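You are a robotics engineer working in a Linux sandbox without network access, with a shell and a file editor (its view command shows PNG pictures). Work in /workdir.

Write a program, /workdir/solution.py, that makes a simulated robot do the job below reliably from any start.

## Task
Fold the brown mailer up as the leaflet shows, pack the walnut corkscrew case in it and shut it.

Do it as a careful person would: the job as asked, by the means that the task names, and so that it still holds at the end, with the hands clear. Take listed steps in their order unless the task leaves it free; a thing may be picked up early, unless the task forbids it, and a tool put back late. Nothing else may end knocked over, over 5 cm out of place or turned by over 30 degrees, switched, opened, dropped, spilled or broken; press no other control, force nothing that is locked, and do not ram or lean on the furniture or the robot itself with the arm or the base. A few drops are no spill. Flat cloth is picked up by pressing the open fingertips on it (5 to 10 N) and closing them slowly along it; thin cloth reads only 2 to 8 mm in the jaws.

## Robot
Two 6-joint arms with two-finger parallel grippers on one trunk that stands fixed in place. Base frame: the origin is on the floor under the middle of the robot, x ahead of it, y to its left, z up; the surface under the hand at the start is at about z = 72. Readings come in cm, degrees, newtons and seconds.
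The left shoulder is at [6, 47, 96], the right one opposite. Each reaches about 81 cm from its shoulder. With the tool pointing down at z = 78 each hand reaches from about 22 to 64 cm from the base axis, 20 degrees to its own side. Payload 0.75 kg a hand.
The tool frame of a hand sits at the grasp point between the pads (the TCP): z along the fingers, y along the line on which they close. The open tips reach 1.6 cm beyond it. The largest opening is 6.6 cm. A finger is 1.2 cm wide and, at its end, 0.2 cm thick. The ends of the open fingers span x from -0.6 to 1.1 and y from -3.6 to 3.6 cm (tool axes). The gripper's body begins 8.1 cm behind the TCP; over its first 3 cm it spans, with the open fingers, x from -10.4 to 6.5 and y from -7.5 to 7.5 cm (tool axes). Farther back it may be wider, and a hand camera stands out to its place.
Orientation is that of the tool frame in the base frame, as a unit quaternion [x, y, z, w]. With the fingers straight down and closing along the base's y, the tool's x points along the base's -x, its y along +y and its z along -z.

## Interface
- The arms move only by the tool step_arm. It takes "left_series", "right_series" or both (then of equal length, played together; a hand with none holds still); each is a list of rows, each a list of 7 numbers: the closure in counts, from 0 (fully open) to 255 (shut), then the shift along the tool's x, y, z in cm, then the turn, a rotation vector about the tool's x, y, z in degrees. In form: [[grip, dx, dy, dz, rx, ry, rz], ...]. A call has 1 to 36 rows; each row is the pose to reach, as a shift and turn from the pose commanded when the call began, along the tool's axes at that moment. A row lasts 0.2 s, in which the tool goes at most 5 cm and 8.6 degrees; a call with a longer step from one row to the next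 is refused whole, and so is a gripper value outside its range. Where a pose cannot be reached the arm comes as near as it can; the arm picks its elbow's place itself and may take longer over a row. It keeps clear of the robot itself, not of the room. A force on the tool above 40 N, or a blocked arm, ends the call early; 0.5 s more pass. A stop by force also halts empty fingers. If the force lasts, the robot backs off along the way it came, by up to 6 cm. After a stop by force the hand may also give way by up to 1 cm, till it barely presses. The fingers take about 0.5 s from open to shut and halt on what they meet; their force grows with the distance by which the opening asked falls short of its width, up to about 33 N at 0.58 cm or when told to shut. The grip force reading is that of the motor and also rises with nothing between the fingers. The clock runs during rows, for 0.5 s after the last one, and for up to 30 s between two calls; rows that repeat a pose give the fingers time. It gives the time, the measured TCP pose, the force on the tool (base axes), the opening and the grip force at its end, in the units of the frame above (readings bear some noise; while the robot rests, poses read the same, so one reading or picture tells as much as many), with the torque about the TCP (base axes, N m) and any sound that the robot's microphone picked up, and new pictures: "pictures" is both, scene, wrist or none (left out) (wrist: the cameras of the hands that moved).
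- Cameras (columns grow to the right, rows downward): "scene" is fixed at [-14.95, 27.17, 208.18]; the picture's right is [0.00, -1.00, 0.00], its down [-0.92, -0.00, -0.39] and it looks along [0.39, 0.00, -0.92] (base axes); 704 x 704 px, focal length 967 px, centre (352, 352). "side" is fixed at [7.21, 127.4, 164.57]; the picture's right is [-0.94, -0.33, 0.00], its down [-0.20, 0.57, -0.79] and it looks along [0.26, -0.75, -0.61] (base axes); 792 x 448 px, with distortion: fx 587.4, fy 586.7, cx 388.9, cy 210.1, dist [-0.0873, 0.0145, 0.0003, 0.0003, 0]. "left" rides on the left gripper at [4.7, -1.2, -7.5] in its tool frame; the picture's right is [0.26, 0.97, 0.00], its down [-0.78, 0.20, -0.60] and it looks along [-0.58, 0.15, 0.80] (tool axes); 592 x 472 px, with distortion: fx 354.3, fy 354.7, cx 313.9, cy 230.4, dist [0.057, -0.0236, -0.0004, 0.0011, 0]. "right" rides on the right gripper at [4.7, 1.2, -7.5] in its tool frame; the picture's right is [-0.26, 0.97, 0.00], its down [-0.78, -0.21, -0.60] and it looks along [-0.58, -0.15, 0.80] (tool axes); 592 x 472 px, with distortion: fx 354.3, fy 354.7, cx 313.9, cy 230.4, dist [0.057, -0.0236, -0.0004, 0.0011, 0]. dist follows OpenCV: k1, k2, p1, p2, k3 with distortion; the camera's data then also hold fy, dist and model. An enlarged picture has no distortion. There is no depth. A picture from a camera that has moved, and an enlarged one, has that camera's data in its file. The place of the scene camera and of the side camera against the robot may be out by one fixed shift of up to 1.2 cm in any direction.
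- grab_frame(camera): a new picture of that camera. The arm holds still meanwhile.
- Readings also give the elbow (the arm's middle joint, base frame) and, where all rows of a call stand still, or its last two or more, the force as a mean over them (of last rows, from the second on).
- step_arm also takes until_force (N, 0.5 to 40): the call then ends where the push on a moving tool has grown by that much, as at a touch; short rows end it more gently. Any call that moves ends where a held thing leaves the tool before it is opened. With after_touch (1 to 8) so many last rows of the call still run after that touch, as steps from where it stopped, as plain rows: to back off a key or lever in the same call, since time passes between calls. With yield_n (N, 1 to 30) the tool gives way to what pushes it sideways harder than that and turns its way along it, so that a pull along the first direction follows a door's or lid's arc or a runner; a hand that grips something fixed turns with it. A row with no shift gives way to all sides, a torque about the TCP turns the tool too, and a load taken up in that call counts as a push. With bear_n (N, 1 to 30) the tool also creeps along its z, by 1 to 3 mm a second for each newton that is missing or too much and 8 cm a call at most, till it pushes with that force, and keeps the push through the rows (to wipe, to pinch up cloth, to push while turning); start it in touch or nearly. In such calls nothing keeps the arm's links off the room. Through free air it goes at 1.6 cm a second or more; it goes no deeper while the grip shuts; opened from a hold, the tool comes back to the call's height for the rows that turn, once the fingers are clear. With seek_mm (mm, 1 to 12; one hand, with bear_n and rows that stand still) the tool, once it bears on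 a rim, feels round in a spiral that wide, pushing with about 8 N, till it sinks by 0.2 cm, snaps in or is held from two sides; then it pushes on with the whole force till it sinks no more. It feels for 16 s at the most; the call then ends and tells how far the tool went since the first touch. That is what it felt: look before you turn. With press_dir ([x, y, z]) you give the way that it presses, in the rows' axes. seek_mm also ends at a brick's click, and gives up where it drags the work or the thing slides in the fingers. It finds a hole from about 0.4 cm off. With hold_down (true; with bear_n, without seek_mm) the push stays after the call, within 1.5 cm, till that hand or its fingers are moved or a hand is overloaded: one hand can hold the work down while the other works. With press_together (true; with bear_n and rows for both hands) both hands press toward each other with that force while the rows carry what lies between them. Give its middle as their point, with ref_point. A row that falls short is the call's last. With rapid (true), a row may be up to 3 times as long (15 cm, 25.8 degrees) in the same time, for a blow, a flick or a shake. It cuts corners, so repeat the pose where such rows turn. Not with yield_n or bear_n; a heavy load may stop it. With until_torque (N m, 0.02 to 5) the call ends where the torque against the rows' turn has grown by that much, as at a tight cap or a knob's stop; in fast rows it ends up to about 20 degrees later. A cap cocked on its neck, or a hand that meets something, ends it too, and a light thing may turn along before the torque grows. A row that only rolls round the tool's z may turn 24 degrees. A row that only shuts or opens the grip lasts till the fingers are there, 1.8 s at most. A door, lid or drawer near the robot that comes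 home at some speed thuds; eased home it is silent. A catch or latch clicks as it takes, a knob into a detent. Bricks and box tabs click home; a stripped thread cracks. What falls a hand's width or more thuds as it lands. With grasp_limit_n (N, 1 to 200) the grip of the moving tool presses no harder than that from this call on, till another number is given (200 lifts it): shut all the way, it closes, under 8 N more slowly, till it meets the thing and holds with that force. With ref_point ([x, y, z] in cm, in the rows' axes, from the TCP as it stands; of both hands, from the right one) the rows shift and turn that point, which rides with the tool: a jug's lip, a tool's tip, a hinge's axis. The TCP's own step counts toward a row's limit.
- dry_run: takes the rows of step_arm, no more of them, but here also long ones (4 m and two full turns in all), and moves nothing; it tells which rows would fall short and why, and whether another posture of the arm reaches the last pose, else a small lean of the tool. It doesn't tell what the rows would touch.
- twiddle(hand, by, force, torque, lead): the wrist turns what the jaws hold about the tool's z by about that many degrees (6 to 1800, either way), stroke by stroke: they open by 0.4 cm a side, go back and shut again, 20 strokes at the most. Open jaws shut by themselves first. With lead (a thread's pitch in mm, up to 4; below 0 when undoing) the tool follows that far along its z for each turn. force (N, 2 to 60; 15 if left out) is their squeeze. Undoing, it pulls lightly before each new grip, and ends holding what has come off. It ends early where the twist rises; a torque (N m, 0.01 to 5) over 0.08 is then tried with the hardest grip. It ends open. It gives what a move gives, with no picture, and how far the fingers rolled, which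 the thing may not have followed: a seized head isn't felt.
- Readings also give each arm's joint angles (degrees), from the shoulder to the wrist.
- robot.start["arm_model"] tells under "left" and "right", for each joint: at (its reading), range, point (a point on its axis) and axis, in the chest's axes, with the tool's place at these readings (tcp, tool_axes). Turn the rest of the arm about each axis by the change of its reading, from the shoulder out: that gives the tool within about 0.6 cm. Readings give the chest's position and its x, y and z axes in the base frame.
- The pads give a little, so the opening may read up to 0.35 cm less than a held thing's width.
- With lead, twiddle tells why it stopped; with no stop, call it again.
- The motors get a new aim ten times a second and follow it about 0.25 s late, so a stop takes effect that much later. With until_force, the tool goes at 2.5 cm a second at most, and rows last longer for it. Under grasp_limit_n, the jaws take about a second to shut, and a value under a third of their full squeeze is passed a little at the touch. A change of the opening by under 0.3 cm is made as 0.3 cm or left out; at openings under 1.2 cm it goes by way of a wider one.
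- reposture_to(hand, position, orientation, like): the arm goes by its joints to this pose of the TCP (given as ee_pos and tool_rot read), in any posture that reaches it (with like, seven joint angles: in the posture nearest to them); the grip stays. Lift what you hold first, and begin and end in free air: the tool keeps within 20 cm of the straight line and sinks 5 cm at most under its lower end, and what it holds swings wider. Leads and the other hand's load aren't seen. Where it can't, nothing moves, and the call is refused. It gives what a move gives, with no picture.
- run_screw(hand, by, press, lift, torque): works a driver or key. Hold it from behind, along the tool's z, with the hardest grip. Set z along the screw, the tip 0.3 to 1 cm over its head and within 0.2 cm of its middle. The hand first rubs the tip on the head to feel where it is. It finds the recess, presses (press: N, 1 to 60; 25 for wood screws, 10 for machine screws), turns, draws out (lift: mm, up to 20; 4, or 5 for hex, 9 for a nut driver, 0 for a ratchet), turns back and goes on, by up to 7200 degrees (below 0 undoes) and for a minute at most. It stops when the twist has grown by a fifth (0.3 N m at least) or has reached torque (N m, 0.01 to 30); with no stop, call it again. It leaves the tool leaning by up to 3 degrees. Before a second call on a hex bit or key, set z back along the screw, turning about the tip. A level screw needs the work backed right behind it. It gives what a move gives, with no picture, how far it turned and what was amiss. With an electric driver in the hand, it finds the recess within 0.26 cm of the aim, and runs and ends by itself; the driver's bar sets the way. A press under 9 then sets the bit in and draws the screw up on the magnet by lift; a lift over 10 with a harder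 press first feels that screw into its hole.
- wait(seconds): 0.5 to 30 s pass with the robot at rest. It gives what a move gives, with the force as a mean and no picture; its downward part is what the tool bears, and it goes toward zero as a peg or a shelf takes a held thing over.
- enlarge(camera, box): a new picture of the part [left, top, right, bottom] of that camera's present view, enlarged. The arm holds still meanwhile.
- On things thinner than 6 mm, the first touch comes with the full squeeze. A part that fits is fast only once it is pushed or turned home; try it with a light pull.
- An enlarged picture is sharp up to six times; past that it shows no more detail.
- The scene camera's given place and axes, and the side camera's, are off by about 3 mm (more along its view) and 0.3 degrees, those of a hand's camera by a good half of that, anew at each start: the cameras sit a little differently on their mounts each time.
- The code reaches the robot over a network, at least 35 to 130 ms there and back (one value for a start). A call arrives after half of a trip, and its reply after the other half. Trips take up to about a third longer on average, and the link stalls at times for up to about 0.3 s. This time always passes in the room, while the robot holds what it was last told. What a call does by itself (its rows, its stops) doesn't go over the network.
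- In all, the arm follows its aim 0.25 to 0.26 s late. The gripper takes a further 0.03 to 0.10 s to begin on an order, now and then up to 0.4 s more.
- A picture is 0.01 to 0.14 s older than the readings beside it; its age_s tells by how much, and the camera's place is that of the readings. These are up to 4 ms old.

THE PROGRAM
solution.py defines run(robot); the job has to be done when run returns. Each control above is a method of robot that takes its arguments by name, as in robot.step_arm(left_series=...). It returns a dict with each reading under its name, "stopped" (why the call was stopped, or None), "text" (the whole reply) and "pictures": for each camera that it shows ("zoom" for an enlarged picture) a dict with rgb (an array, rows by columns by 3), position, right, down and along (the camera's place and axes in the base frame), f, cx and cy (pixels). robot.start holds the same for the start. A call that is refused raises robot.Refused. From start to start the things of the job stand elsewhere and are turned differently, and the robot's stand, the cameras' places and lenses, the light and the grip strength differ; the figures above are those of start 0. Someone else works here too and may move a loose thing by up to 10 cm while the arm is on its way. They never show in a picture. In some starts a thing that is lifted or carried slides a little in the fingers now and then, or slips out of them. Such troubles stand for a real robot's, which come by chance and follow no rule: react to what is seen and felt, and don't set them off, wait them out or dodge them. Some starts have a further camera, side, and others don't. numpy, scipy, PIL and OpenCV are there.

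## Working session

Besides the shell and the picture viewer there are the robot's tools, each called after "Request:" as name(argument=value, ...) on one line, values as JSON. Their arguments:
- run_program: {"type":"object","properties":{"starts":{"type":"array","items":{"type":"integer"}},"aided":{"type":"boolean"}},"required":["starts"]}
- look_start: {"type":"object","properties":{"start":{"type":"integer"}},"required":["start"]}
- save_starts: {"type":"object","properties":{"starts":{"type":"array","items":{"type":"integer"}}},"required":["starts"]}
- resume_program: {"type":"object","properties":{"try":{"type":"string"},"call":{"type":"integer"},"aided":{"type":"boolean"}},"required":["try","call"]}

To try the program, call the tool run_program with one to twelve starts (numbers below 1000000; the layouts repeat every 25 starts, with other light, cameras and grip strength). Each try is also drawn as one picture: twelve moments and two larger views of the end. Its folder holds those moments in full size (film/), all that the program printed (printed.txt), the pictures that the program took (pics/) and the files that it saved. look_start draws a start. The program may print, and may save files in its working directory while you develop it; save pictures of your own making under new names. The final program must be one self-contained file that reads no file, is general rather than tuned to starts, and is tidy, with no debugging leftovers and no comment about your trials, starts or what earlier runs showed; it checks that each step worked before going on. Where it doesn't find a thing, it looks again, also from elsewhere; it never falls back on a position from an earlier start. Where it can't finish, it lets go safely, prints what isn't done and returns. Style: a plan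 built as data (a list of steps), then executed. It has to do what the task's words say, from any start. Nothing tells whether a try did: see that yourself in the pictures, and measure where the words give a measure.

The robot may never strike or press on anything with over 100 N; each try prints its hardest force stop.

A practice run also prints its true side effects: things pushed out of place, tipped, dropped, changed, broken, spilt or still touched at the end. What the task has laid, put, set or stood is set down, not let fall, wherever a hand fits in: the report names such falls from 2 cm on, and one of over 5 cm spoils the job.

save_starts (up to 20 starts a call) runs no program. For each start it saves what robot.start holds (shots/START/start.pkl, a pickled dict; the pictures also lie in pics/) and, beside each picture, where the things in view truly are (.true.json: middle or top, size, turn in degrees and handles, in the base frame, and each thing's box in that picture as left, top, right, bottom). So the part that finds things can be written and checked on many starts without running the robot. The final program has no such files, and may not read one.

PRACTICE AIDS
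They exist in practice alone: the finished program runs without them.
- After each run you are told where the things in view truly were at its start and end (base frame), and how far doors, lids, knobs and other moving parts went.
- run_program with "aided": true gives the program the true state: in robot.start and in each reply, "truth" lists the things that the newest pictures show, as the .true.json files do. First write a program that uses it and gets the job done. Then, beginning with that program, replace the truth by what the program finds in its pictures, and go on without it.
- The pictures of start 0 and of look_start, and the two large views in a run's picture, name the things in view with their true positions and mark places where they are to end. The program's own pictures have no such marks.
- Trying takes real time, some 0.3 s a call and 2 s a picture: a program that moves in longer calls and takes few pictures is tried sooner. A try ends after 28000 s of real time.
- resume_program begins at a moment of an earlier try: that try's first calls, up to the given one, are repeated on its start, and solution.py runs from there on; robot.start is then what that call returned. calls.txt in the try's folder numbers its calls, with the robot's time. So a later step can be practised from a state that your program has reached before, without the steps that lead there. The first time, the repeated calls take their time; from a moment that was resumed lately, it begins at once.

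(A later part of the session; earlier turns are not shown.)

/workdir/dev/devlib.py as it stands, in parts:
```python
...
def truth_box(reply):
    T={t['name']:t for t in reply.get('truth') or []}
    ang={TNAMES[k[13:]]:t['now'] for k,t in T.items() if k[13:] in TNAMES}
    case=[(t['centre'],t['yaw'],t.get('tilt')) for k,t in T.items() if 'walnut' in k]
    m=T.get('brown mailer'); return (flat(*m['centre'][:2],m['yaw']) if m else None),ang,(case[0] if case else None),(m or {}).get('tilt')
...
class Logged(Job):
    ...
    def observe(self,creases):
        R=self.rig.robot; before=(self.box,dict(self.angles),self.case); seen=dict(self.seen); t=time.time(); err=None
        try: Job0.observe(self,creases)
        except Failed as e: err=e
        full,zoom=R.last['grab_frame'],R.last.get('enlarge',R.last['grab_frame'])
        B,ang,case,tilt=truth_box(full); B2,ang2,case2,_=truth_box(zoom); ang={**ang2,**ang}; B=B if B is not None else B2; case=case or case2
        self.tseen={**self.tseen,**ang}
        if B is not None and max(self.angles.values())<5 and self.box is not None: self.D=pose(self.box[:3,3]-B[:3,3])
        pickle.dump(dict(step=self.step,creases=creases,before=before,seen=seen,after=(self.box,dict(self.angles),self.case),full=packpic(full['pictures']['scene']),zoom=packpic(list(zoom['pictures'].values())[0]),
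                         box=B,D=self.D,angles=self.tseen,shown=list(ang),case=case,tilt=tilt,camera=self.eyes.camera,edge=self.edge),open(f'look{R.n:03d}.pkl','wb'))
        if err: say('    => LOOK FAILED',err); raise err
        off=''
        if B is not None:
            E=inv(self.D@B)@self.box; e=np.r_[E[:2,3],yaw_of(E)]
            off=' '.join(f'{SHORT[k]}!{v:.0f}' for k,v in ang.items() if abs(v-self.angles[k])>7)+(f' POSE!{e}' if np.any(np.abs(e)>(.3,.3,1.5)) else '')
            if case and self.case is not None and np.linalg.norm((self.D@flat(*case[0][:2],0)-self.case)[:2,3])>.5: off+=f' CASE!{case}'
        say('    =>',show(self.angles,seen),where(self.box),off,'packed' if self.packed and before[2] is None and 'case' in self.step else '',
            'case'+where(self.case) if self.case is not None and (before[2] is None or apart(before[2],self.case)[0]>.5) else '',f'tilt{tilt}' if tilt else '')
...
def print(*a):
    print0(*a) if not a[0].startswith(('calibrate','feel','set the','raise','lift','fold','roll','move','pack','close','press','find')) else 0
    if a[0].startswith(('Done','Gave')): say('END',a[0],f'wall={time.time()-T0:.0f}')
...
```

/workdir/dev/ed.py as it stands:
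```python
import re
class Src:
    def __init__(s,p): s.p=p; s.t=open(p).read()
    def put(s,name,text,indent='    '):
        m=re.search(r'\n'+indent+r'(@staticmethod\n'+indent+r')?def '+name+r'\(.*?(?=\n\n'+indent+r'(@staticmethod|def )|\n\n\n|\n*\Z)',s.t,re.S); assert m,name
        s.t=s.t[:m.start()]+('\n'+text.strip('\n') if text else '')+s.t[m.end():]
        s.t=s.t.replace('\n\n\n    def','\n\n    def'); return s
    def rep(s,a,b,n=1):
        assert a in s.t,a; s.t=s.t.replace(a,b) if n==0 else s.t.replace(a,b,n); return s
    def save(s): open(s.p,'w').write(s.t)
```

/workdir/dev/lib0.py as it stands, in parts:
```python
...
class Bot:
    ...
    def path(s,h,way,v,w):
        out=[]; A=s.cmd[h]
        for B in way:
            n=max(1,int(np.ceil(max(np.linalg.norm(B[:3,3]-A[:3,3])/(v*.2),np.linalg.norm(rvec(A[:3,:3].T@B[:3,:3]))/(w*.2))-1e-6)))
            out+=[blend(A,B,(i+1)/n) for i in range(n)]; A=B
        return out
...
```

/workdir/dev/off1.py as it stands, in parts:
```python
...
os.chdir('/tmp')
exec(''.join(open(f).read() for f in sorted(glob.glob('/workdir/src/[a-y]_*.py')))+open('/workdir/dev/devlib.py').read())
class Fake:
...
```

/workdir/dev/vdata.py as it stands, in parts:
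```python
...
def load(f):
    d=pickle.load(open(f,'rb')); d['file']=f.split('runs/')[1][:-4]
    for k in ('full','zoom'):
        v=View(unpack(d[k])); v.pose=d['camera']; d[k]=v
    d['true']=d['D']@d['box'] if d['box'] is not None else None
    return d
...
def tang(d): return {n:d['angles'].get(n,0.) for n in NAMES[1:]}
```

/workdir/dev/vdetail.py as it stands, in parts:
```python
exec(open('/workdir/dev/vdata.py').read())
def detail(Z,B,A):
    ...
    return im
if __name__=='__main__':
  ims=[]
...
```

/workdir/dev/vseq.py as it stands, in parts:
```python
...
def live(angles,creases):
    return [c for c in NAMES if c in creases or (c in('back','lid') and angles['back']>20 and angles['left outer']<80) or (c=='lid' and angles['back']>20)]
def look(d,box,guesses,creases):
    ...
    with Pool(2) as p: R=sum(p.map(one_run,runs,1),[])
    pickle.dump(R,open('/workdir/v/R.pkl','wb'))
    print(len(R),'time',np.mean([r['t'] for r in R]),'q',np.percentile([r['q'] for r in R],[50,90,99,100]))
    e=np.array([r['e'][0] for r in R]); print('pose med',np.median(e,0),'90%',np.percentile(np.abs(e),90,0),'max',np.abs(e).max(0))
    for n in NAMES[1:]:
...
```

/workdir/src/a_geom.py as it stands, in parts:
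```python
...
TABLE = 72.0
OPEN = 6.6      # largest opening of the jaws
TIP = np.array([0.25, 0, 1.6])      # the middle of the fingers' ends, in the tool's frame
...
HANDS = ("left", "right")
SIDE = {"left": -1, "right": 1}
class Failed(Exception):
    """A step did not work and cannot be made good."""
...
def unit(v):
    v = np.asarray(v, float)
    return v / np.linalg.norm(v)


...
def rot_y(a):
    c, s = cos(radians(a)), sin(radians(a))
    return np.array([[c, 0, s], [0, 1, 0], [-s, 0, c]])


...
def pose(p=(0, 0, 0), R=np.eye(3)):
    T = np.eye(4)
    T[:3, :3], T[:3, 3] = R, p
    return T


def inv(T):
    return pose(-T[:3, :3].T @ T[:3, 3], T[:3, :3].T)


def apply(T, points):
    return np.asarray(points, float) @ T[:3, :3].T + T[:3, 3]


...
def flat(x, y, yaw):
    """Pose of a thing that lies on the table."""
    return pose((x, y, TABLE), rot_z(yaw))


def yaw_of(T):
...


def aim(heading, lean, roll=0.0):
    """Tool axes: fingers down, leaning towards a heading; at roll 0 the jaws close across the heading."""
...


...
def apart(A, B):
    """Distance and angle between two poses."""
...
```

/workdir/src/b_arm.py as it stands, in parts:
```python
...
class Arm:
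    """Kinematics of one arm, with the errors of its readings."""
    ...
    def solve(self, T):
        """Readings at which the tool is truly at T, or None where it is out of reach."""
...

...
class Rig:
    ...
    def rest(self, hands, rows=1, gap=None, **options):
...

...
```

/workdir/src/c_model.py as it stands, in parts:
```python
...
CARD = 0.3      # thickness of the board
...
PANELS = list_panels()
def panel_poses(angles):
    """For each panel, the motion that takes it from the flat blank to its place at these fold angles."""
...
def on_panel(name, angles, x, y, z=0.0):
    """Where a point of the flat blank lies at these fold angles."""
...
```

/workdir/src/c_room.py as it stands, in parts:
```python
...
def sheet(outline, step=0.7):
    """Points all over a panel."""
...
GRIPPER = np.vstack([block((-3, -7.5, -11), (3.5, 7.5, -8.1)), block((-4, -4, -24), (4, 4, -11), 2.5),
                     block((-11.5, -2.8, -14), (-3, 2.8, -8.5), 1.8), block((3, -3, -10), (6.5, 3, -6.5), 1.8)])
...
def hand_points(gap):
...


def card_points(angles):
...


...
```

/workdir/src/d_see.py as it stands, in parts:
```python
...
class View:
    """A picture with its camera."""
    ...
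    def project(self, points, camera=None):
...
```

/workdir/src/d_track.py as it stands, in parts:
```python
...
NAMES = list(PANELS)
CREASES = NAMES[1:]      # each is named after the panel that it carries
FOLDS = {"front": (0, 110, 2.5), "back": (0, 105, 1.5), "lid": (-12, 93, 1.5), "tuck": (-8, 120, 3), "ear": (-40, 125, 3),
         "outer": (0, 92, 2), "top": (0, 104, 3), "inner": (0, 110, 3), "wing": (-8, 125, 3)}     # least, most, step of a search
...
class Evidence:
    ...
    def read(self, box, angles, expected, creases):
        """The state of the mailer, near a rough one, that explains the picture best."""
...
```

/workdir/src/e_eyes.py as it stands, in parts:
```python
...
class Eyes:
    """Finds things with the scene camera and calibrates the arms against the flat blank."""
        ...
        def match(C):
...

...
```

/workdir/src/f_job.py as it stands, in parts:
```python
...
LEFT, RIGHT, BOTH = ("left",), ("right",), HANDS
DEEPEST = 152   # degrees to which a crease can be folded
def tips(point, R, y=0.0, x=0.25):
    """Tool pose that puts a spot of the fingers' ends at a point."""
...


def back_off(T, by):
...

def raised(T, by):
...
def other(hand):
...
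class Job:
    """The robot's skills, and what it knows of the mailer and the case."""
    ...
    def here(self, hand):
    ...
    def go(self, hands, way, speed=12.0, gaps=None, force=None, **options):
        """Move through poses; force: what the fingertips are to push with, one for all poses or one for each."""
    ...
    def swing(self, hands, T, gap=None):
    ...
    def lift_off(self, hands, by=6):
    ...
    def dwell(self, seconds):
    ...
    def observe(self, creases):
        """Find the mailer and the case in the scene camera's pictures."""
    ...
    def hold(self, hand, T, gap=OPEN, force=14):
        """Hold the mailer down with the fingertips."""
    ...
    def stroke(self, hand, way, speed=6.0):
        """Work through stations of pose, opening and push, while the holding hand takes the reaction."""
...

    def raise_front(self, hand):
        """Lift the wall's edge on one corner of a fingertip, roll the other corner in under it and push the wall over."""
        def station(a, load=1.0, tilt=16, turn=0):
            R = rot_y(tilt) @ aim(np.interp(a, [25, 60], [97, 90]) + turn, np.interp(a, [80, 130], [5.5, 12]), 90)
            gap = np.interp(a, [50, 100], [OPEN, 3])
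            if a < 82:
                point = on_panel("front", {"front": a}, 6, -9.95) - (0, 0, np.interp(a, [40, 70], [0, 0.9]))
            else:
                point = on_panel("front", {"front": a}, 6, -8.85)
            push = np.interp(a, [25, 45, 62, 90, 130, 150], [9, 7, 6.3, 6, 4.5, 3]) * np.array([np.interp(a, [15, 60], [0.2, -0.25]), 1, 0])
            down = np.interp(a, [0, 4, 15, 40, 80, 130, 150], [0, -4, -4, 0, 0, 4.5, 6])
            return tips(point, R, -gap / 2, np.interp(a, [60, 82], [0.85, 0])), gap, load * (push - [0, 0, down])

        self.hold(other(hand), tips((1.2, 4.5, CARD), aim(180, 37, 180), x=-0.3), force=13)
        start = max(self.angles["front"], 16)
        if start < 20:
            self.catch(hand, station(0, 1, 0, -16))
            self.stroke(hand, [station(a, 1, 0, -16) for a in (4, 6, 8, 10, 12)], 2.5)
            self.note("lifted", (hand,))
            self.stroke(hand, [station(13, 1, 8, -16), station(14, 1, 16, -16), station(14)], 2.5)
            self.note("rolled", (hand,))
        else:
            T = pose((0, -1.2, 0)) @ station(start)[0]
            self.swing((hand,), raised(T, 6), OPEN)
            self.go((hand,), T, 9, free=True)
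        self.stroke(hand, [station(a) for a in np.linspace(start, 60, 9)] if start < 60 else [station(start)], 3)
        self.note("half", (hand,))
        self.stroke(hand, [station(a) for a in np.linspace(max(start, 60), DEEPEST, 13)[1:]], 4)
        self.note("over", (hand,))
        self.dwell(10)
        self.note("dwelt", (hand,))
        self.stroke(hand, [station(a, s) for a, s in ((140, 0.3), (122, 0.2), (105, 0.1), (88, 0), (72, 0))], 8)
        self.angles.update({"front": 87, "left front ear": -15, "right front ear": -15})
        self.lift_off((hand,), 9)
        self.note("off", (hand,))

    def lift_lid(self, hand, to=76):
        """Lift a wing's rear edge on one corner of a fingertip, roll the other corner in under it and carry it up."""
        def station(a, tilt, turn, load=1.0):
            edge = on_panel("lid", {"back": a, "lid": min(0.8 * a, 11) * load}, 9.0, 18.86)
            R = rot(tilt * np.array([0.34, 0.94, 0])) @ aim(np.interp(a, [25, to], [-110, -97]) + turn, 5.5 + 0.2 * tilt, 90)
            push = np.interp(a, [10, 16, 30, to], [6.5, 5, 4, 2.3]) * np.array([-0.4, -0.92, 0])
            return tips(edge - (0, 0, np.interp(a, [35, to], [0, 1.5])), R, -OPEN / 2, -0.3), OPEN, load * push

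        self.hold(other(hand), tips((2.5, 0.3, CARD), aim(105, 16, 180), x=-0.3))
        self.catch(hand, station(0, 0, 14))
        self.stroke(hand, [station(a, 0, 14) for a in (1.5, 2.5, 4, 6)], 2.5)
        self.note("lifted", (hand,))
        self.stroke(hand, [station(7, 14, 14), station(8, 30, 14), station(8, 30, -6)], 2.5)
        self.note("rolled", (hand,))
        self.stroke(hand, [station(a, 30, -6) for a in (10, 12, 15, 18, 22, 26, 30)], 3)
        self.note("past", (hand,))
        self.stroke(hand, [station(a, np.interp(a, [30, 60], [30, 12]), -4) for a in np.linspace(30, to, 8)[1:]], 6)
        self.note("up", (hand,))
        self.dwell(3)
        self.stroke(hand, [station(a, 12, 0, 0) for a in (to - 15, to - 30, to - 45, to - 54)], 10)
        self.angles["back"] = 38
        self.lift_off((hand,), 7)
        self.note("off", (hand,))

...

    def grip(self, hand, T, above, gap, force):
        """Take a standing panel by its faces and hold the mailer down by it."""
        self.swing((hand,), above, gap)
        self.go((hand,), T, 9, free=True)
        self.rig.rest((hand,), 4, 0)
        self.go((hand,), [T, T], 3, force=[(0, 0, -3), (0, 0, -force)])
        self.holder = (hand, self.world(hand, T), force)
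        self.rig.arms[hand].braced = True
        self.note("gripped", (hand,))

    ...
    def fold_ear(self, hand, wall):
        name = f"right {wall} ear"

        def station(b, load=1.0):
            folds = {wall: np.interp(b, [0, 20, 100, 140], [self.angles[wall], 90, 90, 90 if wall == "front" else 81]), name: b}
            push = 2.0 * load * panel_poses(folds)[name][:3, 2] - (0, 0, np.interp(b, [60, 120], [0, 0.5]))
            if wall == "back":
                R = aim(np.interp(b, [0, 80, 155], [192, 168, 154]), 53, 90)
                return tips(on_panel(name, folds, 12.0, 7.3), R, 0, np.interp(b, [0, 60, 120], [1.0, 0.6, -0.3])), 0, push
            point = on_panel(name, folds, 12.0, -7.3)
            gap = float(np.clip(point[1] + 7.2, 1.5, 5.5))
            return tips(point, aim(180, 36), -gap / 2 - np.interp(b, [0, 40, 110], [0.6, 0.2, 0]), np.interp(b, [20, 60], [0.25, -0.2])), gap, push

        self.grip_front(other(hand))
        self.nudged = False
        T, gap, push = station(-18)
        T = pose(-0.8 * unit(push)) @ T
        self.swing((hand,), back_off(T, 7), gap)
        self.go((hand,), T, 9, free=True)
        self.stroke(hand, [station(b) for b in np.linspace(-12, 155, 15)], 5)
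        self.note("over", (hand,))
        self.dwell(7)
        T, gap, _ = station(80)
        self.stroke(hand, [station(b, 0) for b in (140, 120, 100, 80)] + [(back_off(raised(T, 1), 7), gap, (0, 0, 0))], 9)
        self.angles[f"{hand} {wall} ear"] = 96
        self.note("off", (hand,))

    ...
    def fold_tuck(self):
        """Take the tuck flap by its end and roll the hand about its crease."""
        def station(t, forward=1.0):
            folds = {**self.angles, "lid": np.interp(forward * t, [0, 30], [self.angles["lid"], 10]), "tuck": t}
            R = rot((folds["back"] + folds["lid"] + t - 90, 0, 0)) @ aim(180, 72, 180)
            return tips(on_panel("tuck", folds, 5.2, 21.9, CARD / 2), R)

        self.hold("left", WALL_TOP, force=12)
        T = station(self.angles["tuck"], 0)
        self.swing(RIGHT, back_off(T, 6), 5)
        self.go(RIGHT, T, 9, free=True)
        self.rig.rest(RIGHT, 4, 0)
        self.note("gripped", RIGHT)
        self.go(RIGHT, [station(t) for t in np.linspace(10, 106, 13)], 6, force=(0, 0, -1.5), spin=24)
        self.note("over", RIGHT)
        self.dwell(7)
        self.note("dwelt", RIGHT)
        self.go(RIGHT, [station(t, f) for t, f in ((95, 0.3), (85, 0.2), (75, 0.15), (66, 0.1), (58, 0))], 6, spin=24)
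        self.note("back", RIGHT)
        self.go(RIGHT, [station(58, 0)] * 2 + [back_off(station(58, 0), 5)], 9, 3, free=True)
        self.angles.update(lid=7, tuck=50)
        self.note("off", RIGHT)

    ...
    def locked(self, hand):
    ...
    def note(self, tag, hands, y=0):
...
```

```bash
cd /workdir; cp -r src src_bak_1030; cat > /tmp/p1.py <<'EOF'
import sys; sys.path.insert(0,'/workdir/dev')
from ed import Src
s=Src('/workdir/src/f_job.py')
s.put('catch','''
    def catch(self, hand, station, then):
        """Set a fingertip on the table by a flap's edge, press it against the edge and go on from there, slowly."""
        T, gap, push = station
        push = np.array(push) * [1, 1, 0]
        outside = pose(-0.8 * unit(push)) @ T
        self.swing((hand,), raised(outside, 7), gap)
        self.go((hand,), raised(outside, 0.5), 9, free=True)
        way = [(P, gap, s * push - [0, 0, down]) for P, s, down in (
            (outside, 0, 5), (outside, 0.3, 3), (outside, 0.7, 3), (T, 0.7, 3), (T, 1, 3), (T, 1, 3))]
        self.stroke(hand, way + then, 2.5)

    def check_hooked(self, hand, station):
        """A finger that has slipped off an edge is carried on by its push."""
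        T, _, push = station
        if (apply(self.here(hand), TIP) - apply(T, TIP)) @ unit(np.array(push) * [1, 1, 0]) > 1.5:
            self.lift_off((hand,))
            raise Failed("the finger slipped off the edge")
''')
s.put('raise_front','''
    def raise_front(self, hand):
        """Lift the wall's edge on one corner of a fingertip, roll the other corner in under it and push the wall over."""
        def hooking(height, tilt, heading, down):
            R = rot_y(tilt) @ aim(heading, np.interp(heading, [81, 98], [5.5, 6.5]), 90)
            return tips((6, -9.95, height), R, -OPEN / 2, 0.85), OPEN, (0.9, 9, -down)

        def station(a, load=1.0):
            R = rot_y(17) @ aim(np.interp(a, [25, 60], [98, 90]), np.interp(a, [80, 130], [6.5, 12]), 90)
            gap = np.interp(a, [50, 100], [OPEN, 3])
            if a < 82:
                point = on_panel("front", {"front": a}, 6, -9.95) - (0, 0, np.interp(a, [35, 65], [0, 0.9]))
            else:
                point = on_panel("front", {"front": a}, 6, -8.85)
            push = np.interp(a, [25, 45, 62, 90, 130, 150], [9, 7, 6.3, 6, 4.5, 3]) * np.array([np.interp(a, [15, 45], [0.1, -0.35]), 1, 0])
            down = np.interp(a, [15, 40, 80, 130, 150], [-4, 0, 0, 4.5, 6])
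            return tips(point, R, -gap / 2, np.interp(a, [60, 82], [0.85, 0])), gap, load * (push - [0, 0, down])

        self.hold(other(hand), tips((1.2, 4.5, CARD), aim(180, 37, 180), x=-0.3), force=13)
        start = max(self.angles["front"], 12)
        if start < 20:
            self.catch(hand, hooking(0, 0, 81, 3), [hooking(0.02 * tilt, tilt, 81, 2 - tilt / 20) for tilt in range(0, 21, 5)])
            self.note("lifted", (hand,))
            self.stroke(hand, [hooking(0.4 + 0.05 * s, 20, 81 + 17 * s, 1 - 2.5 * s) for s in (0.25, 0.5, 0.75, 1)]
                        + [hooking(0.45 + 0.5 * s, 20 - 2 * s, 98, -1.5 - 2.5 * s) for s in (0.25, 0.5, 0.75, 1)] + [station(start + 3)], 2.5)
            self.note("rolled", (hand,))
            self.check_hooked(hand, station(start + 3))
        else:
            T = pose((0, -1.2, 0)) @ station(start)[0]
            self.swing((hand,), raised(T, 6), OPEN)
            self.go((hand,), T, 9, free=True)
        self.stroke(hand, [station(a) for a in np.linspace(min(start + 5, 60), 60, 9)] if start < 60 else [station(start)], 3)
        self.note("half", (hand,))
        self.stroke(hand, [station(a) for a in np.linspace(max(start, 60), DEEPEST, 13)[1:]], 4)
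        self.note("over", (hand,))
        self.dwell(10)
        self.note("dwelt", (hand,))
        self.stroke(hand, [station(a, s) for a, s in ((140, 0.3), (122, 0.2), (105, 0.1), (88, 0), (72, 0))], 8)
        self.angles.update({"front": 87, "left front ear": -15, "right front ear": -15})
        self.lift_off((hand,), 9)
        self.note("off", (hand,))
''')
s.rep('''        self.catch(hand, station(0, 0, 14))
        self.stroke(hand, [station(a, 0, 14) for a in (1.5, 2.5, 4, 6)], 2.5)
''','''        T, gap, push = station(0, 0, 14)
        self.catch(hand, (T, gap, push), [(raised(T, z), gap, push - [0, 0, down]) for z, down in ((0, 1.5), (0, 0), (0.1, 0), (0.25, 0))])
        self.stroke(hand, [station(a, 0, 14) for a in (1.5, 2.5, 4, 6)], 2.5)
''')
s.rep('''        self.rig.rest((hand,), 4, 0)
        self.go((hand,), [T, T], 3, force=[(0, 0, -3), (0, 0, -force)])
''','''        self.pinch(hand)
        self.go((hand,), [T, T], 3, force=[(0, 0, -3), (0, 0, -force)])
''')
s.rep('''    def grip(self, hand, T, above, gap, force):''','''    def pinch(self, hand):
        self.rig.rest((hand,), 4, 0)
        if not 0.08 < self.rig.arms[hand].gap < 0.9:
            raise Failed("the jaws did not close on the board")

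    def grip(self, hand, T, above, gap, force):''')
s.rep('''        self.rig.rest(RIGHT, 4, 0)
        self.note("gripped", RIGHT)''','''        self.pinch("right")
        self.note("gripped", RIGHT)''')
s.save()
EOF
python3 /tmp/p1.py; cat > /tmp/c1.py <<'EOF'
exec(open('/workdir/dev/vdata.py').read())
def station(wall,b,W):
    name=f"right {wall} ear"
    folds = {wall: np.interp(b, [0, 20, 100, 140], [W, 90, 90, 90 if wall == "front" else 81]), name: b}
    push = 2.0 * panel_poses(folds)[name][:3, 2] - (0, 0, np.interp(b, [60, 120], [0, 0.5]))
    if wall == "back":
        R = aim(np.interp(b, [0, 80, 155], [192, 168, 154]), 53, 90)
        return tips(on_panel(name, folds, 12.0, 7.3), R, 0, np.interp(b, [0, 60, 120], [1.0, 0.6, -0.3])), 0, push
    point = on_panel(name, folds, 12.0, -7.3)
    gap = float(np.clip(point[1] + 7.2, 1.5, 5.5))
    return tips(point, aim(180, 36), -gap / 2 - np.interp(b, [0, 40, 110], [0.6, 0.2, 0]), np.interp(b, [20, 60], [0.25, -0.2])), gap, push
fine=np.array([(0.25 + x * min(0.55 + 0.26 * d, 2.5), y * min(0.2 + 0.36 * d, 2.8), 1.6 - d) for d in np.arange(0, 9.7, 0.2) for x in np.linspace(-1,1,9) for y in np.linspace(0,1,5)])
for wall in ('front','back'):
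  for true,b0,m in ((-15,-18,.8),(-15,-15,2),(-25,-15,2),(-36,-36,2),(-36,-26,2),(-15,-15,1.5),(-25,-15,1.5),(-15,-25,1.5),(0,-12,2),(40,-12,2)):
    A={'front':88,'back':80,'lid':9,f'right {wall} ear':true}; P=panel_poses(A)
    T,gap,push=station(wall,b0,A[wall]); T=pose(-m*unit(push))@T
    f=fine+(0,gap/2,0); H=np.vstack([f,f*(1,-1,1),GRIPPER]); H=np.vstack([apply(back_off(T,d),H) for d in np.arange(0,7,.3)]); tr=cKDTree(H)
    print(wall,true,b0,m,{n:round(tr.query(apply(P[n],sheet(PANELS[n][3],.15)))[0].min()-.15,1) for n in (f'right {wall} ear','right outer','right wing')},'zmin',H[:,2].min().round(1))
EOF
python3 /tmp/c1.py | sed 's/np.float64//g'
```

```text
front -15 -18 0.8 {'right front ear': (0.3), 'right outer': (2.7), 'right wing': (7.6)} zmin 1.9
front -15 -15 2 {'right front ear': (1.2), 'right outer': (3.6), 'right wing': (8.5)} zmin 1.9
front -25 -15 2 {'right front ear': (0.6), 'right outer': (3.6), 'right wing': (8.5)} zmin 1.9
front -36 -36 2 {'right front ear': (0.4), 'right outer': (4.3), 'right wing': (9.0)} zmin 1.8
front -36 -26 2 {'right front ear': (0.2), 'right outer': (4.0), 'right wing': (8.8)} zmin 1.9
front -15 -15 1.5 {'right front ear': (0.8), 'right outer': (3.1), 'right wing': (8.1)} zmin 1.9
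front -25 -15 1.5 {'right front ear': (0.1), 'right outer': (3.1), 'right wing': (8.1)} zmin 1.9
front -15 -25 1.5 {'right front ear': (1.1), 'right outer': (3.6), 'right wing': (8.4)} zmin 1.9
front 0 -12 2 {'right front ear': (2.2), 'right outer': (3.4), 'right wing': (8.4)} zmin 1.9
front 40 -12 2 {'right front ear': (3.8), 'right outer': (3.4), 'right wing': (8.4)} zmin 1.9
back -15 -18 0.8 {'right back ear': (0.5), 'right outer': (2.7), 'right wing': (3.4)} zmin 1.8
back -15 -15 2 {'right back ear': (1.4), 'right outer': (3.5), 'right wing': (3.4)} zmin 1.6
back -25 -15 2 {'right back ear': (0.7), 'right outer': (3.5), 'right wing': (3.4)} zmin 1.6
back -36 -36 2 {'right back ear': (0.7), 'right outer': (4.2), 'right wing': (2.4)} zmin 1.4
back -36 -26 2 {'right back ear': (0.4), 'right outer': (3.9), 'right wing': (2.9)} zmin 1.5
back -15 -15 1.5 {'right back ear': (1.0), 'right outer': (3.1), 'right wing': (3.4)} zmin 1.7
back -25 -15 1.5 {'right back ear': (0.2), 'right outer': (3.1), 'right wing': (3.4)} zmin 1.7
back -15 -25 1.5 {'right back ear': (1.4), 'right outer': (3.5), 'right wing': (3.0)} zmin 1.6
back 0 -12 2 {'right back ear': (2.3), 'right outer': (3.4), 'right wing': (3.5)} zmin 1.6
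back 40 -12 2 {'right back ear': (4.0), 'right outer': (3.4), 'right wing': (3.5)} zmin 1.6
```

```bash
cd /workdir; cat > /tmp/p2.py <<'EOF'
import sys; sys.path.insert(0,'/workdir/dev')
from ed import Src
s=Src('/workdir/src/f_job.py')
s.rep('''        T, gap, push = station(-18)
        T = pose(-0.8 * unit(push)) @ T
''','''        start = min(self.angles[f"{hand} {wall} ear"], -15)
        T, gap, push = station(start)
        T = pose((0.05 * start - 1.25) * unit(push)) @ T
''')
s.rep("np.linspace(-12, 155, 15)], 5)","np.linspace(start + 3, 155, 15)], 5)")
s.save()
s=Src('/workdir/src/d_track.py'); s.rep('"ear": (-40, 125, 3)','"ear": (-52, 125, 3)').save()
EOF
python3 /tmp/p2.py
cat > dev/vall.py <<'EOF'
exec(open('/workdir/dev/vdata.py').read())
SH={n:(''.join(w[0] for w in n.split()) if ' ' in n else {'front':'F','back':'B'}.get(n,n)) for n in NAMES}
if os.environ.get('PATCH'): exec(open(os.environ['PATCH']).read())
def job_for(d):
    j=Job.__new__(Job); j.eyes=Eyes.__new__(Eyes); j.eyes.grab=lambda:d['full']; j.eyes.zoom=lambda p:d['zoom']; j.eyes.camera=d['camera']
    j.box,a,j.case=d['before']; j.angles=dict(a); j.seen=dict(d.get('seen',a)); j.edge=d['edge']; j.packed=True; j.inside=None
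    if 'lid' in d['step'] and j.locked('left') or 'wing' in d['step'] or 'tuck' in d['step']:
        if d['case'] is not None and d['box'] is not None: j.inside=inv(d['box'])@flat(*d['case'][0][:2],d['case'][1])
        else: j.inside=pose((0,.3,0))
    return j
def one(f):
    d=load(f)
    if d['before'][0] is None or d['true'] is None or (max(d['before'][1].values())<5 and not d['creases']) or (d['tilt'] or 0)>5: return None
    if np.any(np.array(apart(d['before'][0],d['true']))>(12,40)): return None
    j=job_for(d); t=time.time(); err=''
    try: j.observe(tuple(d['creases']))
    except Failed as e: err=str(e)
    E=inv(d['true'])@j.box
    live=set(d['creases'])|({'lid'} if d['before'][1]['back']>20 else set())|({'back'} if d['before'][1]['back']>20 and d['before'][1]['left outer']<80 else set())
    return dict(file=d['file'],step=d['step'],B=j.box,A=j.angles,err=err,e=(np.r_[E[:2,3],yaw_of(E)],{n:j.angles[n]-d['angles'][n] for n in d['shown'] if n in live}),t=time.time()-t,true=tang(d),hoped=d['before'][1])
def bad(r,thr): return ' '.join(f"{SH[n]}:{r['true'][n]:.0f}/{r['hoped'][n]:.0f}/{r['A'][n]:.0f}" for n,e in r['e'][1].items() if abs(e)>(thr if n!='tuck' else 2*thr))
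def key(r): return r['file'][:3]+r['file'][9:].replace('/look',':')
def report(R,thr):
    print(len(R),'time',np.mean([r['t'] for r in R]).round(1))
    e=np.array([r['e'][0] for r in R]); print('pose med',np.median(e,0),'90%',np.percentile(np.abs(e),90,0),'max',np.abs(e).max(0))
    for n in NAMES[1:]:
        v=np.array([r['e'][1][n] for r in R if n in r['e'][1] and abs(r['true'][n])>3])
        if len(v): print(SH[n],len(v),np.median(v).round(1),np.percentile(np.abs(v),[90,100]).round(0).astype(int),end=' | ')
    print('\n(true/hoped/read)')
    for r in R:
        b=bad(r,thr); off=np.any(np.abs(r['e'][0])>(.35,.35,1.8))
        if b or off or r['err']: print(key(r),r['step'][:22],b,r['e'][0] if off else '',r['err'][:20])
if __name__=='__main__':
    from multiprocessing import Pool
    cv2.setNumThreads(1)
    F=sum([sorted(glob.glob(f'/workdir/runs/{p}/look*.pkl')) for p in sys.argv[1].split(',')],[])
    with Pool(2) as p: R=[r for r in p.map(one,F,4) if r]
    pickle.dump(R,open('/workdir/v/R.pkl','wb')); report(R,float(sys.argv[2]))
EOF
export OMP_NUM_THREADS=1 OPENBLAS_NUM_THREADS=1; time python3 dev/vall.py '07[57]*' 9
```

```text
169 time 2.6
pose med [ 0.    0.   -0.08] 90% [0.08 0.08 0.54] max [0.75 0.16 0.8 ]
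F 12 -1.4 [2 4] | lid 49 1.0 [ 2 42] | tuck 5 -2.0 [2 3] | lfe 21 -0.2 [1 2] | lbe 7 -0.4 [1 2] | lo 10 -0.3 [ 3 12] | lt 10 2.2 [ 7 10] | li 5 -0.1 [6 9] | lw 5 -0.2 [2 2] | rfe 12 0.3 [1 2] | ro 3 -0.7 [1 1] | rt 8 2.7 [6 8] | ri 1 -3.5 [4 4] | rw 5 -1.0 [2 2] | 
(true/hoped/read)
0759:131 raise the front wall lfe:0/-15/-10  
0759:150 raise the front wall lfe:0/-15/-10  
07726:345 roll in the left inner li:96/97/87  
07730:377 raise the back wall lid:9/9/51  
07730:388 set the mailer square  lid:9/51/48  
07730:414 set the mailer square  lid:8/38/21  
07742:396 raise the left outer w lt:41/35/51 lo:50/48/38 [ 0.75 -0.05 -0.08] 
real	3m51.828s
user	7m24.035s
sys	0m2.024s
```

```bash
cd /workdir; ls runs/07[457]_*/look*.pkl | cut -d/ -f2 | uniq -c | tr '\n' ' '; ls runs/06*/look*.pkl 2>/dev/null| cut -d/ -f2 | uniq -c | tr '\n' ' '; python3 - <<'EOF'
exec(open('/workdir/dev/vdata.py').read())
for f in sorted(glob.glob('runs/077_start48/look*.pkl'))[-7:]+sorted(glob.glob('runs/077_start30/look3[5-8]*.pkl')):
    d=load('/workdir/'+f); print(d['file'],d['step'],d['true'] is not None,d['tilt'],len(d['shown']),[n for n in ('back','lid','tuck') if n in d['shown']],d['case'],[round(d['after'][1][n]) for n in ('back','lid','tuck')],[d['angles'].get(n) for n in ('back','lid','tuck')])
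d=load(sorted(glob.glob('/workdir/runs/074_start5/look*.pkl'))[-1]); print(d.keys(), d['step'])
EOF
```

```text
     35 074_start11      37 074_start12      41 074_start14      31 074_start16      34 074_start20      31 074_start21      14 074_start5      30 074_start8      12 075_start1      13 075_start13      18 075_start17      13 075_start23      18 075_start24      12 075_start3      16 075_start5      16 075_start9      33 077_start26      38 077_start28      40 077_start30      29 077_start34      36 077_start38      42 077_start42      44 077_start48      13 077_start49      43 060_start0      54 060_start15      15 060_start9      25 061_start1      28 061_start10      26 061_start13      34 061_start17      28 061_start22      21 061_start3      31 061_start6      14 061_start9       2 062_start22      33 068_start10      31 068_start13      36 068_start19       9 068_start23      25 068_start3      21 068_start4      37 068_start7      24 068_start9 077_start48/look517 fold the right wing True 0 9 ['tuck'] ([40.1, 1.5, 73.7], -91.0, 0) [88, 0, 0] [-0.0, 6.8, 0.1]
077_start48/look532 fold the left wing True 0 9 ['tuck'] ([39.8, 1.3, 73.7], -89.0, 0) [88, 0, 0] [-0.0, 6.8, 0.0]
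077_start48/look548 fold the tuck flap True 0 9 ['tuck'] ([40.4, 1.3, 73.7], -86.0, 0) [88, 5, 52] [-0.0, 6.8, 54.0]
077_start48/look568 close the lid True 0 9 [] ([39.9, 0.9, 73.7], -89.0, 0) [88, 26, 61] [-0.0, 6.8, 54.0]
077_start48/look586 close the lid True 0 9 [] ([39.8, 0.9, 73.7], -90.0, 0) [88, 26, 58] [-0.0, 6.8, 54.0]
077_start48/look604 close the lid True 0 9 [] ([39.8, 0.9, 73.7], -90.0, 0) [88, 26, 61] [-0.0, 6.8, 54.0]
077_start48/look622 close the lid True 0 9 [] ([39.6, 1.0, 73.7], -91.0, 0) [88, 26, 61] [-0.0, 6.8, 54.0]
077_start30/look361 lift the lid True 0 10 [] ([60.9, -18.9, 73.4], 0.0, 0) [38, 1, 0] [-0.0, 0.0, 0.0]
077_start30/look377 raise the back wall True 0 12 ['lid', 'tuck'] ([60.9, -18.9, 73.4], 0.0, 0) [88, 51, 0] [-0.0, 9.2, 1.1]
077_start30/look388 set the mailer square for the ears and side walls True 0 12 ['lid', 'tuck'] ([60.9, -18.9, 73.4], 0.0, 0) [87, 48, 0] [-0.0, 8.8, 1.1]
dict_keys(['step', 'creases', 'before', 'full', 'zoom', 'box', 'D', 'angles', 'shown', 'case', 'tilt', 'camera', 'arms', 'holder', 'edge', 'file', 'true']) set the mailer square for the front wall
```

```bash
cd /workdir; python3 - <<'EOF'
import re
t=open('dev/devlib.py').read()
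t=t.replace("ang={**ang2,**ang}; B=B if","ang={**truth_box(self.rig.reply)[1],**ang2,**ang}; B=B if")
open('dev/devlib.py','w').write(t)
t=open('dev/vall.py').read()
t=t.replace('''def one(f):
    d=load(f)
''','''def logged(f):
    run=os.path.dirname(f); k=sorted(glob.glob(run+'/look*.pkl')).index(f); last=''; prev=None
    for l in open(run+'/log.txt'):
        if l.startswith('#'): last=''
        elif '=>' in l:
            if k==0: break
            k-=1; last=''
        elif re.match(r' *(off|gripped) ',l): last=l
    return {n:float(v) for n in ('back','lid','tuck') for v in re.findall(' '+SH[n]+r'=(-?\\d+)',last) if last.split()[0]=='off' or n=='back'}
def loaded(f):
    d=load(f)
    for n,v in logged(f).items():
        if n not in d['shown']: d['shown']=d['shown']+[n]; d['angles']={**d['angles'],n:v}
    if 'seen' not in d:
        F=sorted(glob.glob(os.path.dirname(f)+'/look*.pkl')); k=F.index(f)
        if k: d['seen']=dict(pickle.load(open(F[k-1],'rb'))['before'][1])
    return d
def one(f):
    d=loaded(f)
''')
open('dev/vall.py','w').write(t)
EOF
export OMP_NUM_THREADS=1 OPENBLAS_NUM_THREADS=1; time python3 dev/vall.py '07[457]*' 9
```

```text
324 time 2.3
pose med [-0.    0.01 -0.1 ] 90% [0.07 0.08 0.56] max [0.75 0.16 0.89]
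F 19 -1.2 [2 4] | B 164 -0.1 [ 1 23] | lid 162 0.5 [ 2 66] | tuck 27 -1.3 [27 30] | lfe 28 -0.3 [1 2] | lbe 14 -0.2 [1 2] | lo 24 -0.1 [ 4 12] | lt 24 3.0 [10 15] | li 12 -5.5 [ 9 13] | lw 12 -0.7 [2 2] | rfe 19 -0.0 [ 4 11] | rbe 7 -0.9 [2 2] | ro 17 -0.7 [2 4] | rt 22 3.8 [ 9 17] | ri 8 -7.3 [9 9] | rw 12 -0.7 [1 2] | 
(true/hoped/read)
07414:355 fold in the right fron rfe:99/87/89  
07414:420 roll in the right inne rt:82/90/99  
07416:310 roll in the right inne rt:80/90/90 ri:99/90/90  
07416:352 roll in the left inner li:99/90/87  
07420:372 raise the left outer w lt:24/35/39  
07421:254 fold in the right fron rfe:98/87/87  
07421:336 raise the left outer w lt:17/35/27  
0748:303 roll in the right inne rt:81/90/90  
0748:358 roll in the left inner lt:81/90/90  
0759:131 raise the front wall lfe:0/-15/-10  
0759:150 raise the front wall lfe:0/-15/-10  
07726:345 roll in the left inner li:96/97/87  
07730:377 raise the back wall lid:9/9/51  
07730:388 set the mailer square  lid:9/51/48  
07730:403 fold in the left back  B:76/87/53  
07730:414 set the mailer square  lid:8/38/21 B:76/53/67  
07742:396 raise the left outer w lt:41/35/51 lo:50/48/38 [ 0.75 -0.05 -0.08] 
07748:568 close the lid lid:91/90/26 tuck:88/90/61  
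07748:586 close the lid lid:91/90/26 tuck:88/90/58  
07748:604 close the lid lid:91/90/26 tuck:88/90/61  
07748:622 close the lid lid:91/90/26 tuck:88/90/61  
real	6m35.036s
user	12m49.632s
sys	0m3.028s
```

```bash
cd /workdir; cat > /tmp/c2.py <<'EOF'
exec(open('/workdir/dev/vdata.py').read())
S=[pickle.load(open(f'/workdir/shots/{k}/start.pkl','rb')) for k in range(25)]
C=np.array([s['pictures']['scene']['position'] for s in S]); print('scene cam',C.min(0),C.max(0)); print(np.round(C[:,:2]).astype(int).tolist())
for r in (30,48,42,49,34,28,26,38): print(r,load(sorted(glob.glob(f'/workdir/runs/077_start{r}/look*.pkl'))[-1])['camera'][:3,3],end='; ')
print()
s=S[0]; B=flat(38,2.5,-89); P=apply(B,card_points({'front':88,'back':88,'lid':8}))
for h in HANDS:
    a=Arm(h,s); v=View(s['pictures'][h]); mount=inv(a.read)@v.pose
    for hd,lean in ((31,0),(45,0),(55,0),(65,0),(65,10),(75,5)):
        T=pose((29, -SIDE[h] * 33, TABLE + 32), aim(SIDE[h]*hd,lean)); uv=v.project(P,T@mount)
        print(h,hd,lean,uv.min(0),uv.max(0),v.project(B[:3,3],T@mount),a.solve(T))
    print('finger', v.project(apply(T,hand_points(6.6)[-78:]),T@mount).min(0), v.project(apply(T,[[.25,3.3,1.6],[.25,-3.3,1.6],[.25,0,1.6]]),T@mount))
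EOF
python3 /tmp/c2.py; python3 -c "
import cv2,numpy as np
a=cv2.imread('/workdir/start0/pics/000_left.png'); b=cv2.imread('/workdir/start0/pics/000_right.png'); cv2.imwrite('/workdir/v/a.png',cv2.resize(np.hstack([a,b]),None,fx=.7,fy=.7))"
```

```text
scene cam [-19.31 -18.54 173.61] [ 58.23  36.52 226.81]
[[-15, 27], [58, 27], [8, 12], [3, 1], [-5, 3], [42, 9], [19, 10], [2, 7], [-13, 21], [15, 28], [-13, 10], [5, 32], [12, 9], [12, 37], [11, -7], [-19, -5], [-15, 29], [49, -2], [8, 18], [19, 16], [-5, 6], [3, -19], [32, -9], [52, -14], [14, -16]]
30 [ 36.34 -15.64 201.94]; 48 [-16.12  -0.54 225.75]; 42 [ 20.42 -22.63 199.24]; 49 [-11.57  21.45 224.06]; 34 [  6.72  15.28 175.62]; 28 [ -6.15  29.89 204.15]; 26 [ 19.95  13.64 179.43]; 38 [ -4.98  -7.63 205.06]; 
left 31 0 [-60.25 101.91] [253.51 339.35] [ 97.04 182.79] [ 31.27 -16.83 111.53  -0.    85.3    0.27]
left 45 0 [ 28.73 122.35] [286.95 381.11] [150.98 222.04] [ 31.27 -16.83 111.53   0.    85.3  -13.73]
left 55 0 [ 87.08 133.24] [311.09 400.2 ] [188.93 241.9 ] [ 31.27 -16.83 111.53   0.    85.3  -23.73]
left 65 0 [141.67 141.03] [335.23 412.7 ] [226.39 255.93] [ 31.27 -16.83 111.53   0.    85.3  -33.73]
left 65 10 [158.56  86.82] [348.16 348.  ] [237.64 203.82] [ 26.69 -22.17 116.66   6.33  77.7  -39.24]
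left 75 5 [200.97 119.68] [365.92 386.59] [268.78 238.91] [ 28.59 -19.17 113.73   3.65  82.   -46.81]
finger [-870.98  118.46] [[421.34 194.65]
 [193.75 140.33]
 [313.39 169.25]]
right 31 0 [408.12 119.7 ] [722.18 346.21] [563.78 191.42] [ 31.38 -16.78 111.47  -0.    85.31   0.38]
right 45 0 [369.11 147.44] [623.57 392.97] [501.63 236.05] [ 31.38 -16.78 111.47   0.    85.31 -13.62]
right 55 0 [340.97 162.28] [559.8  414.18] [458.8  258.56] [ 31.38 -16.78 111.47   0.    85.31 -23.62]
right 65 0 [312.74 173.14] [500.87 428.24] [417.1  274.62] [ 31.38 -16.78 111.47   0.    85.31 -33.62]
right 65 10 [301.24 121.18] [481.85 359.56] [404.72 221.24] [ 26.82 -22.13 116.61   6.31  77.69 -39.11]
right 75 5 [278.7  155.05] [437.16 401.15] [370.53 258.42] [ 28.7  -19.12 113.67   3.65  82.   -46.69]
finger [-712.68  181.37] [[430.17 142.68]
 [205.31 197.15]
 [311.88 171.66]]
```

View /workdir/v/a.png

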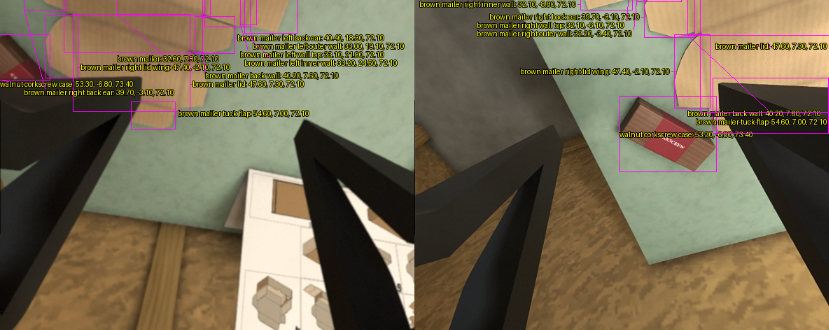

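Request:
save_starts(starts=[30,42,49,50,51,52,53,54,55,56,57,58,59,60,61,62,63,64,65,66])

```text
shots/30: start.pkl, pics/000_scene.true.json, pics/000_right.true.json, pics/000_left.true.json, pics/000_side.true.json
shots/42: start.pkl, pics/000_scene.true.json, pics/000_right.true.json, pics/000_left.true.json, pics/000_side.true.json
shots/49: start.pkl, pics/000_scene.true.json, pics/000_right.true.json, pics/000_left.true.json, pics/000_side.true.json
shots/50: start.pkl, pics/000_scene.true.json, pics/000_right.true.json, pics/000_left.true.json, pics/000_side.true.json
shots/51: start.pkl, pics/000_scene.true.json, pics/000_right.true.json, pics/000_left.true.json, pics/000_side.true.json
shots/52: start.pkl, pics/000_scene.true.json, pics/000_right.true.json, pics/000_left.true.json, pics/000_side.true.json
shots/53: start.pkl, pics/000_scene.true.json, pics/000_right.true.json, pics/000_left.true.json, pics/000_side.true.json
shots/54: start.pkl, pics/000_scene.true.json, pics/000_right.true.json, pics/000_left.true.json, pics/000_side.true.json
shots/55: start.pkl, pics/000_scene.true.json, pics/000_right.true.json, pics/000_left.true.json, pics/000_side.true.json
shots/56: start.pkl, pics/000_scene.true.json, pics/000_right.true.json, pics/000_left.true.json, pics/000_side.true.json
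shots/57: start.pkl, pics/000_scene.true.json, pics/000_right.true.json, pics/000_left.true.json, pics/000_side.true.json
shots/58: start.pkl, pics/000_scene.true.json, pics/000_right.true.json, pics/000_left.true.json, pics/000_side.true.json
shots/59: start.pkl, pics/000_scene.true.json, pics/000_right.true.json, pics/000_left.true.json, pics/000_side.true.json
shots/60: start.pkl, pics/000_scene.true.json, pics/000_right.true.json, pics/000_left.true.json, pics/000_side.true.json
shots/61: start.pkl, pics/000_scene.true.json, pics/000_right.true.json, pics/000_left.true.json, pics/000_side.true.json
shots/62: start.pkl, pics/000_scene.true.json, pics/000_right.true.json, pics/000_left.true.json, pics/000_side.true.json
shots/63: start.pkl, pics/000_scene.true.json, pics/000_right.true.json, pics/000_left.true.json, pics/000_side.true.json
shots/64: start.pkl, pics/000_scene.true.json, pics/000_right.true.json, pics/000_left.true.json, pics/000_side.true.json
shots/65: start.pkl, pics/000_scene.true.json, pics/000_right.true.json, pics/000_left.true.json, pics/000_side.true.json
shots/66: start.pkl, pics/000_scene.true.json, pics/000_right.true.json, pics/000_left.true.json, pics/000_side.true.json
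```

Request:
save_starts(starts=[67,68,69,70,71,72,73,74,75,76,77,78,79,80,81,82,83,84,85,86])

```text
shots/67: start.pkl, pics/000_scene.true.json, pics/000_right.true.json, pics/000_left.true.json, pics/000_side.true.json
shots/68: start.pkl, pics/000_scene.true.json, pics/000_right.true.json, pics/000_left.true.json, pics/000_side.true.json
shots/69: start.pkl, pics/000_scene.true.json, pics/000_right.true.json, pics/000_left.true.json, pics/000_side.true.json
shots/70: start.pkl, pics/000_scene.true.json, pics/000_right.true.json, pics/000_left.true.json, pics/000_side.true.json
shots/71: start.pkl, pics/000_scene.true.json, pics/000_right.true.json, pics/000_left.true.json, pics/000_side.true.json
shots/72: start.pkl, pics/000_scene.true.json, pics/000_right.true.json, pics/000_left.true.json, pics/000_side.true.json
shots/73: start.pkl, pics/000_scene.true.json, pics/000_right.true.json, pics/000_left.true.json, pics/000_side.true.json
shots/74: start.pkl, pics/000_scene.true.json, pics/000_right.true.json, pics/000_left.true.json, pics/000_side.true.json
shots/75: start.pkl, pics/000_scene.true.json, pics/000_right.true.json, pics/000_left.true.json, pics/000_side.true.json
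shots/76: start.pkl, pics/000_scene.true.json, pics/000_right.true.json, pics/000_left.true.json, pics/000_side.true.json
shots/77: start.pkl, pics/000_scene.true.json, pics/000_right.true.json, pics/000_left.true.json, pics/000_side.true.json
shots/78: start.pkl, pics/000_scene.true.json, pics/000_right.true.json, pics/000_left.true.json, pics/000_side.true.json
shots/79: start.pkl, pics/000_scene.true.json, pics/000_right.true.json, pics/000_left.true.json, pics/000_side.true.json
shots/80: start.pkl, pics/000_scene.true.json, pics/000_right.true.json, pics/000_left.true.json, pics/000_side.true.json
shots/81: start.pkl, pics/000_scene.true.json, pics/000_right.true.json, pics/000_left.true.json, pics/000_side.true.json
shots/82: start.pkl, pics/000_scene.true.json, pics/000_right.true.json, pics/000_left.true.json, pics/000_side.true.json
shots/83: start.pkl, pics/000_scene.true.json, pics/000_right.true.json, pics/000_left.true.json, pics/000_side.true.json
shots/84: start.pkl, pics/000_scene.true.json, pics/000_right.true.json, pics/000_left.true.json, pics/000_side.true.json
shots/85: start.pkl, pics/000_scene.true.json, pics/000_right.true.json, pics/000_left.true.json, pics/000_side.true.json
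shots/86: start.pkl, pics/000_scene.true.json, pics/000_right.true.json, pics/000_left.true.json, pics/000_side.true.json
```

```bash
cd /workdir; python3 -c "
import json
for t in json.load(open('shots/49/pics/000_scene.true.json')):
    if isinstance(t,dict) and ('walnut' in t['name'] or t['name']=='brown mailer'): print(t)
" 2>&1 | cut -c1-400; ls dev | tr '\n' ' '
```

```text
all.py amp.py devlib.py devlib_aided.py e1.py e10.py e11.py e12.py e12b.py e13.py e14.py e15.py e16.py e17.py e18.py e19.py e2.py e20.py e21.py e22.py e23.py e24.py e25.py e26.py e27.py e28.py e29.py e3.py e30.py e31.py e32.py e33.py e34.py e35.py e36.py e37.py e38.py e4.py e40.py e41.py e42.py e43.py e5.py e6.py e7.py e8.py e9.py ed.py edges.json f_job_046.py f_job_051.py f_job_059.py f_job_060.py f_job_068.py f_job_friction.py f_job_loosen.py f_job_old.py f_job_ratchet.py fake.py fake2.py feas.py fit0.py fit1.py fit2.py fric.py ik.py lib0.py mont.py none.py off1.py opt.py smoke.py stiff.py t1.py t2.py t3.py u.py vall.py vcase.py vcase0.py vdata.py vdetail.py vdrv.py vprof.py vseq.py vshow.py vstat.py vtrue.py 
```

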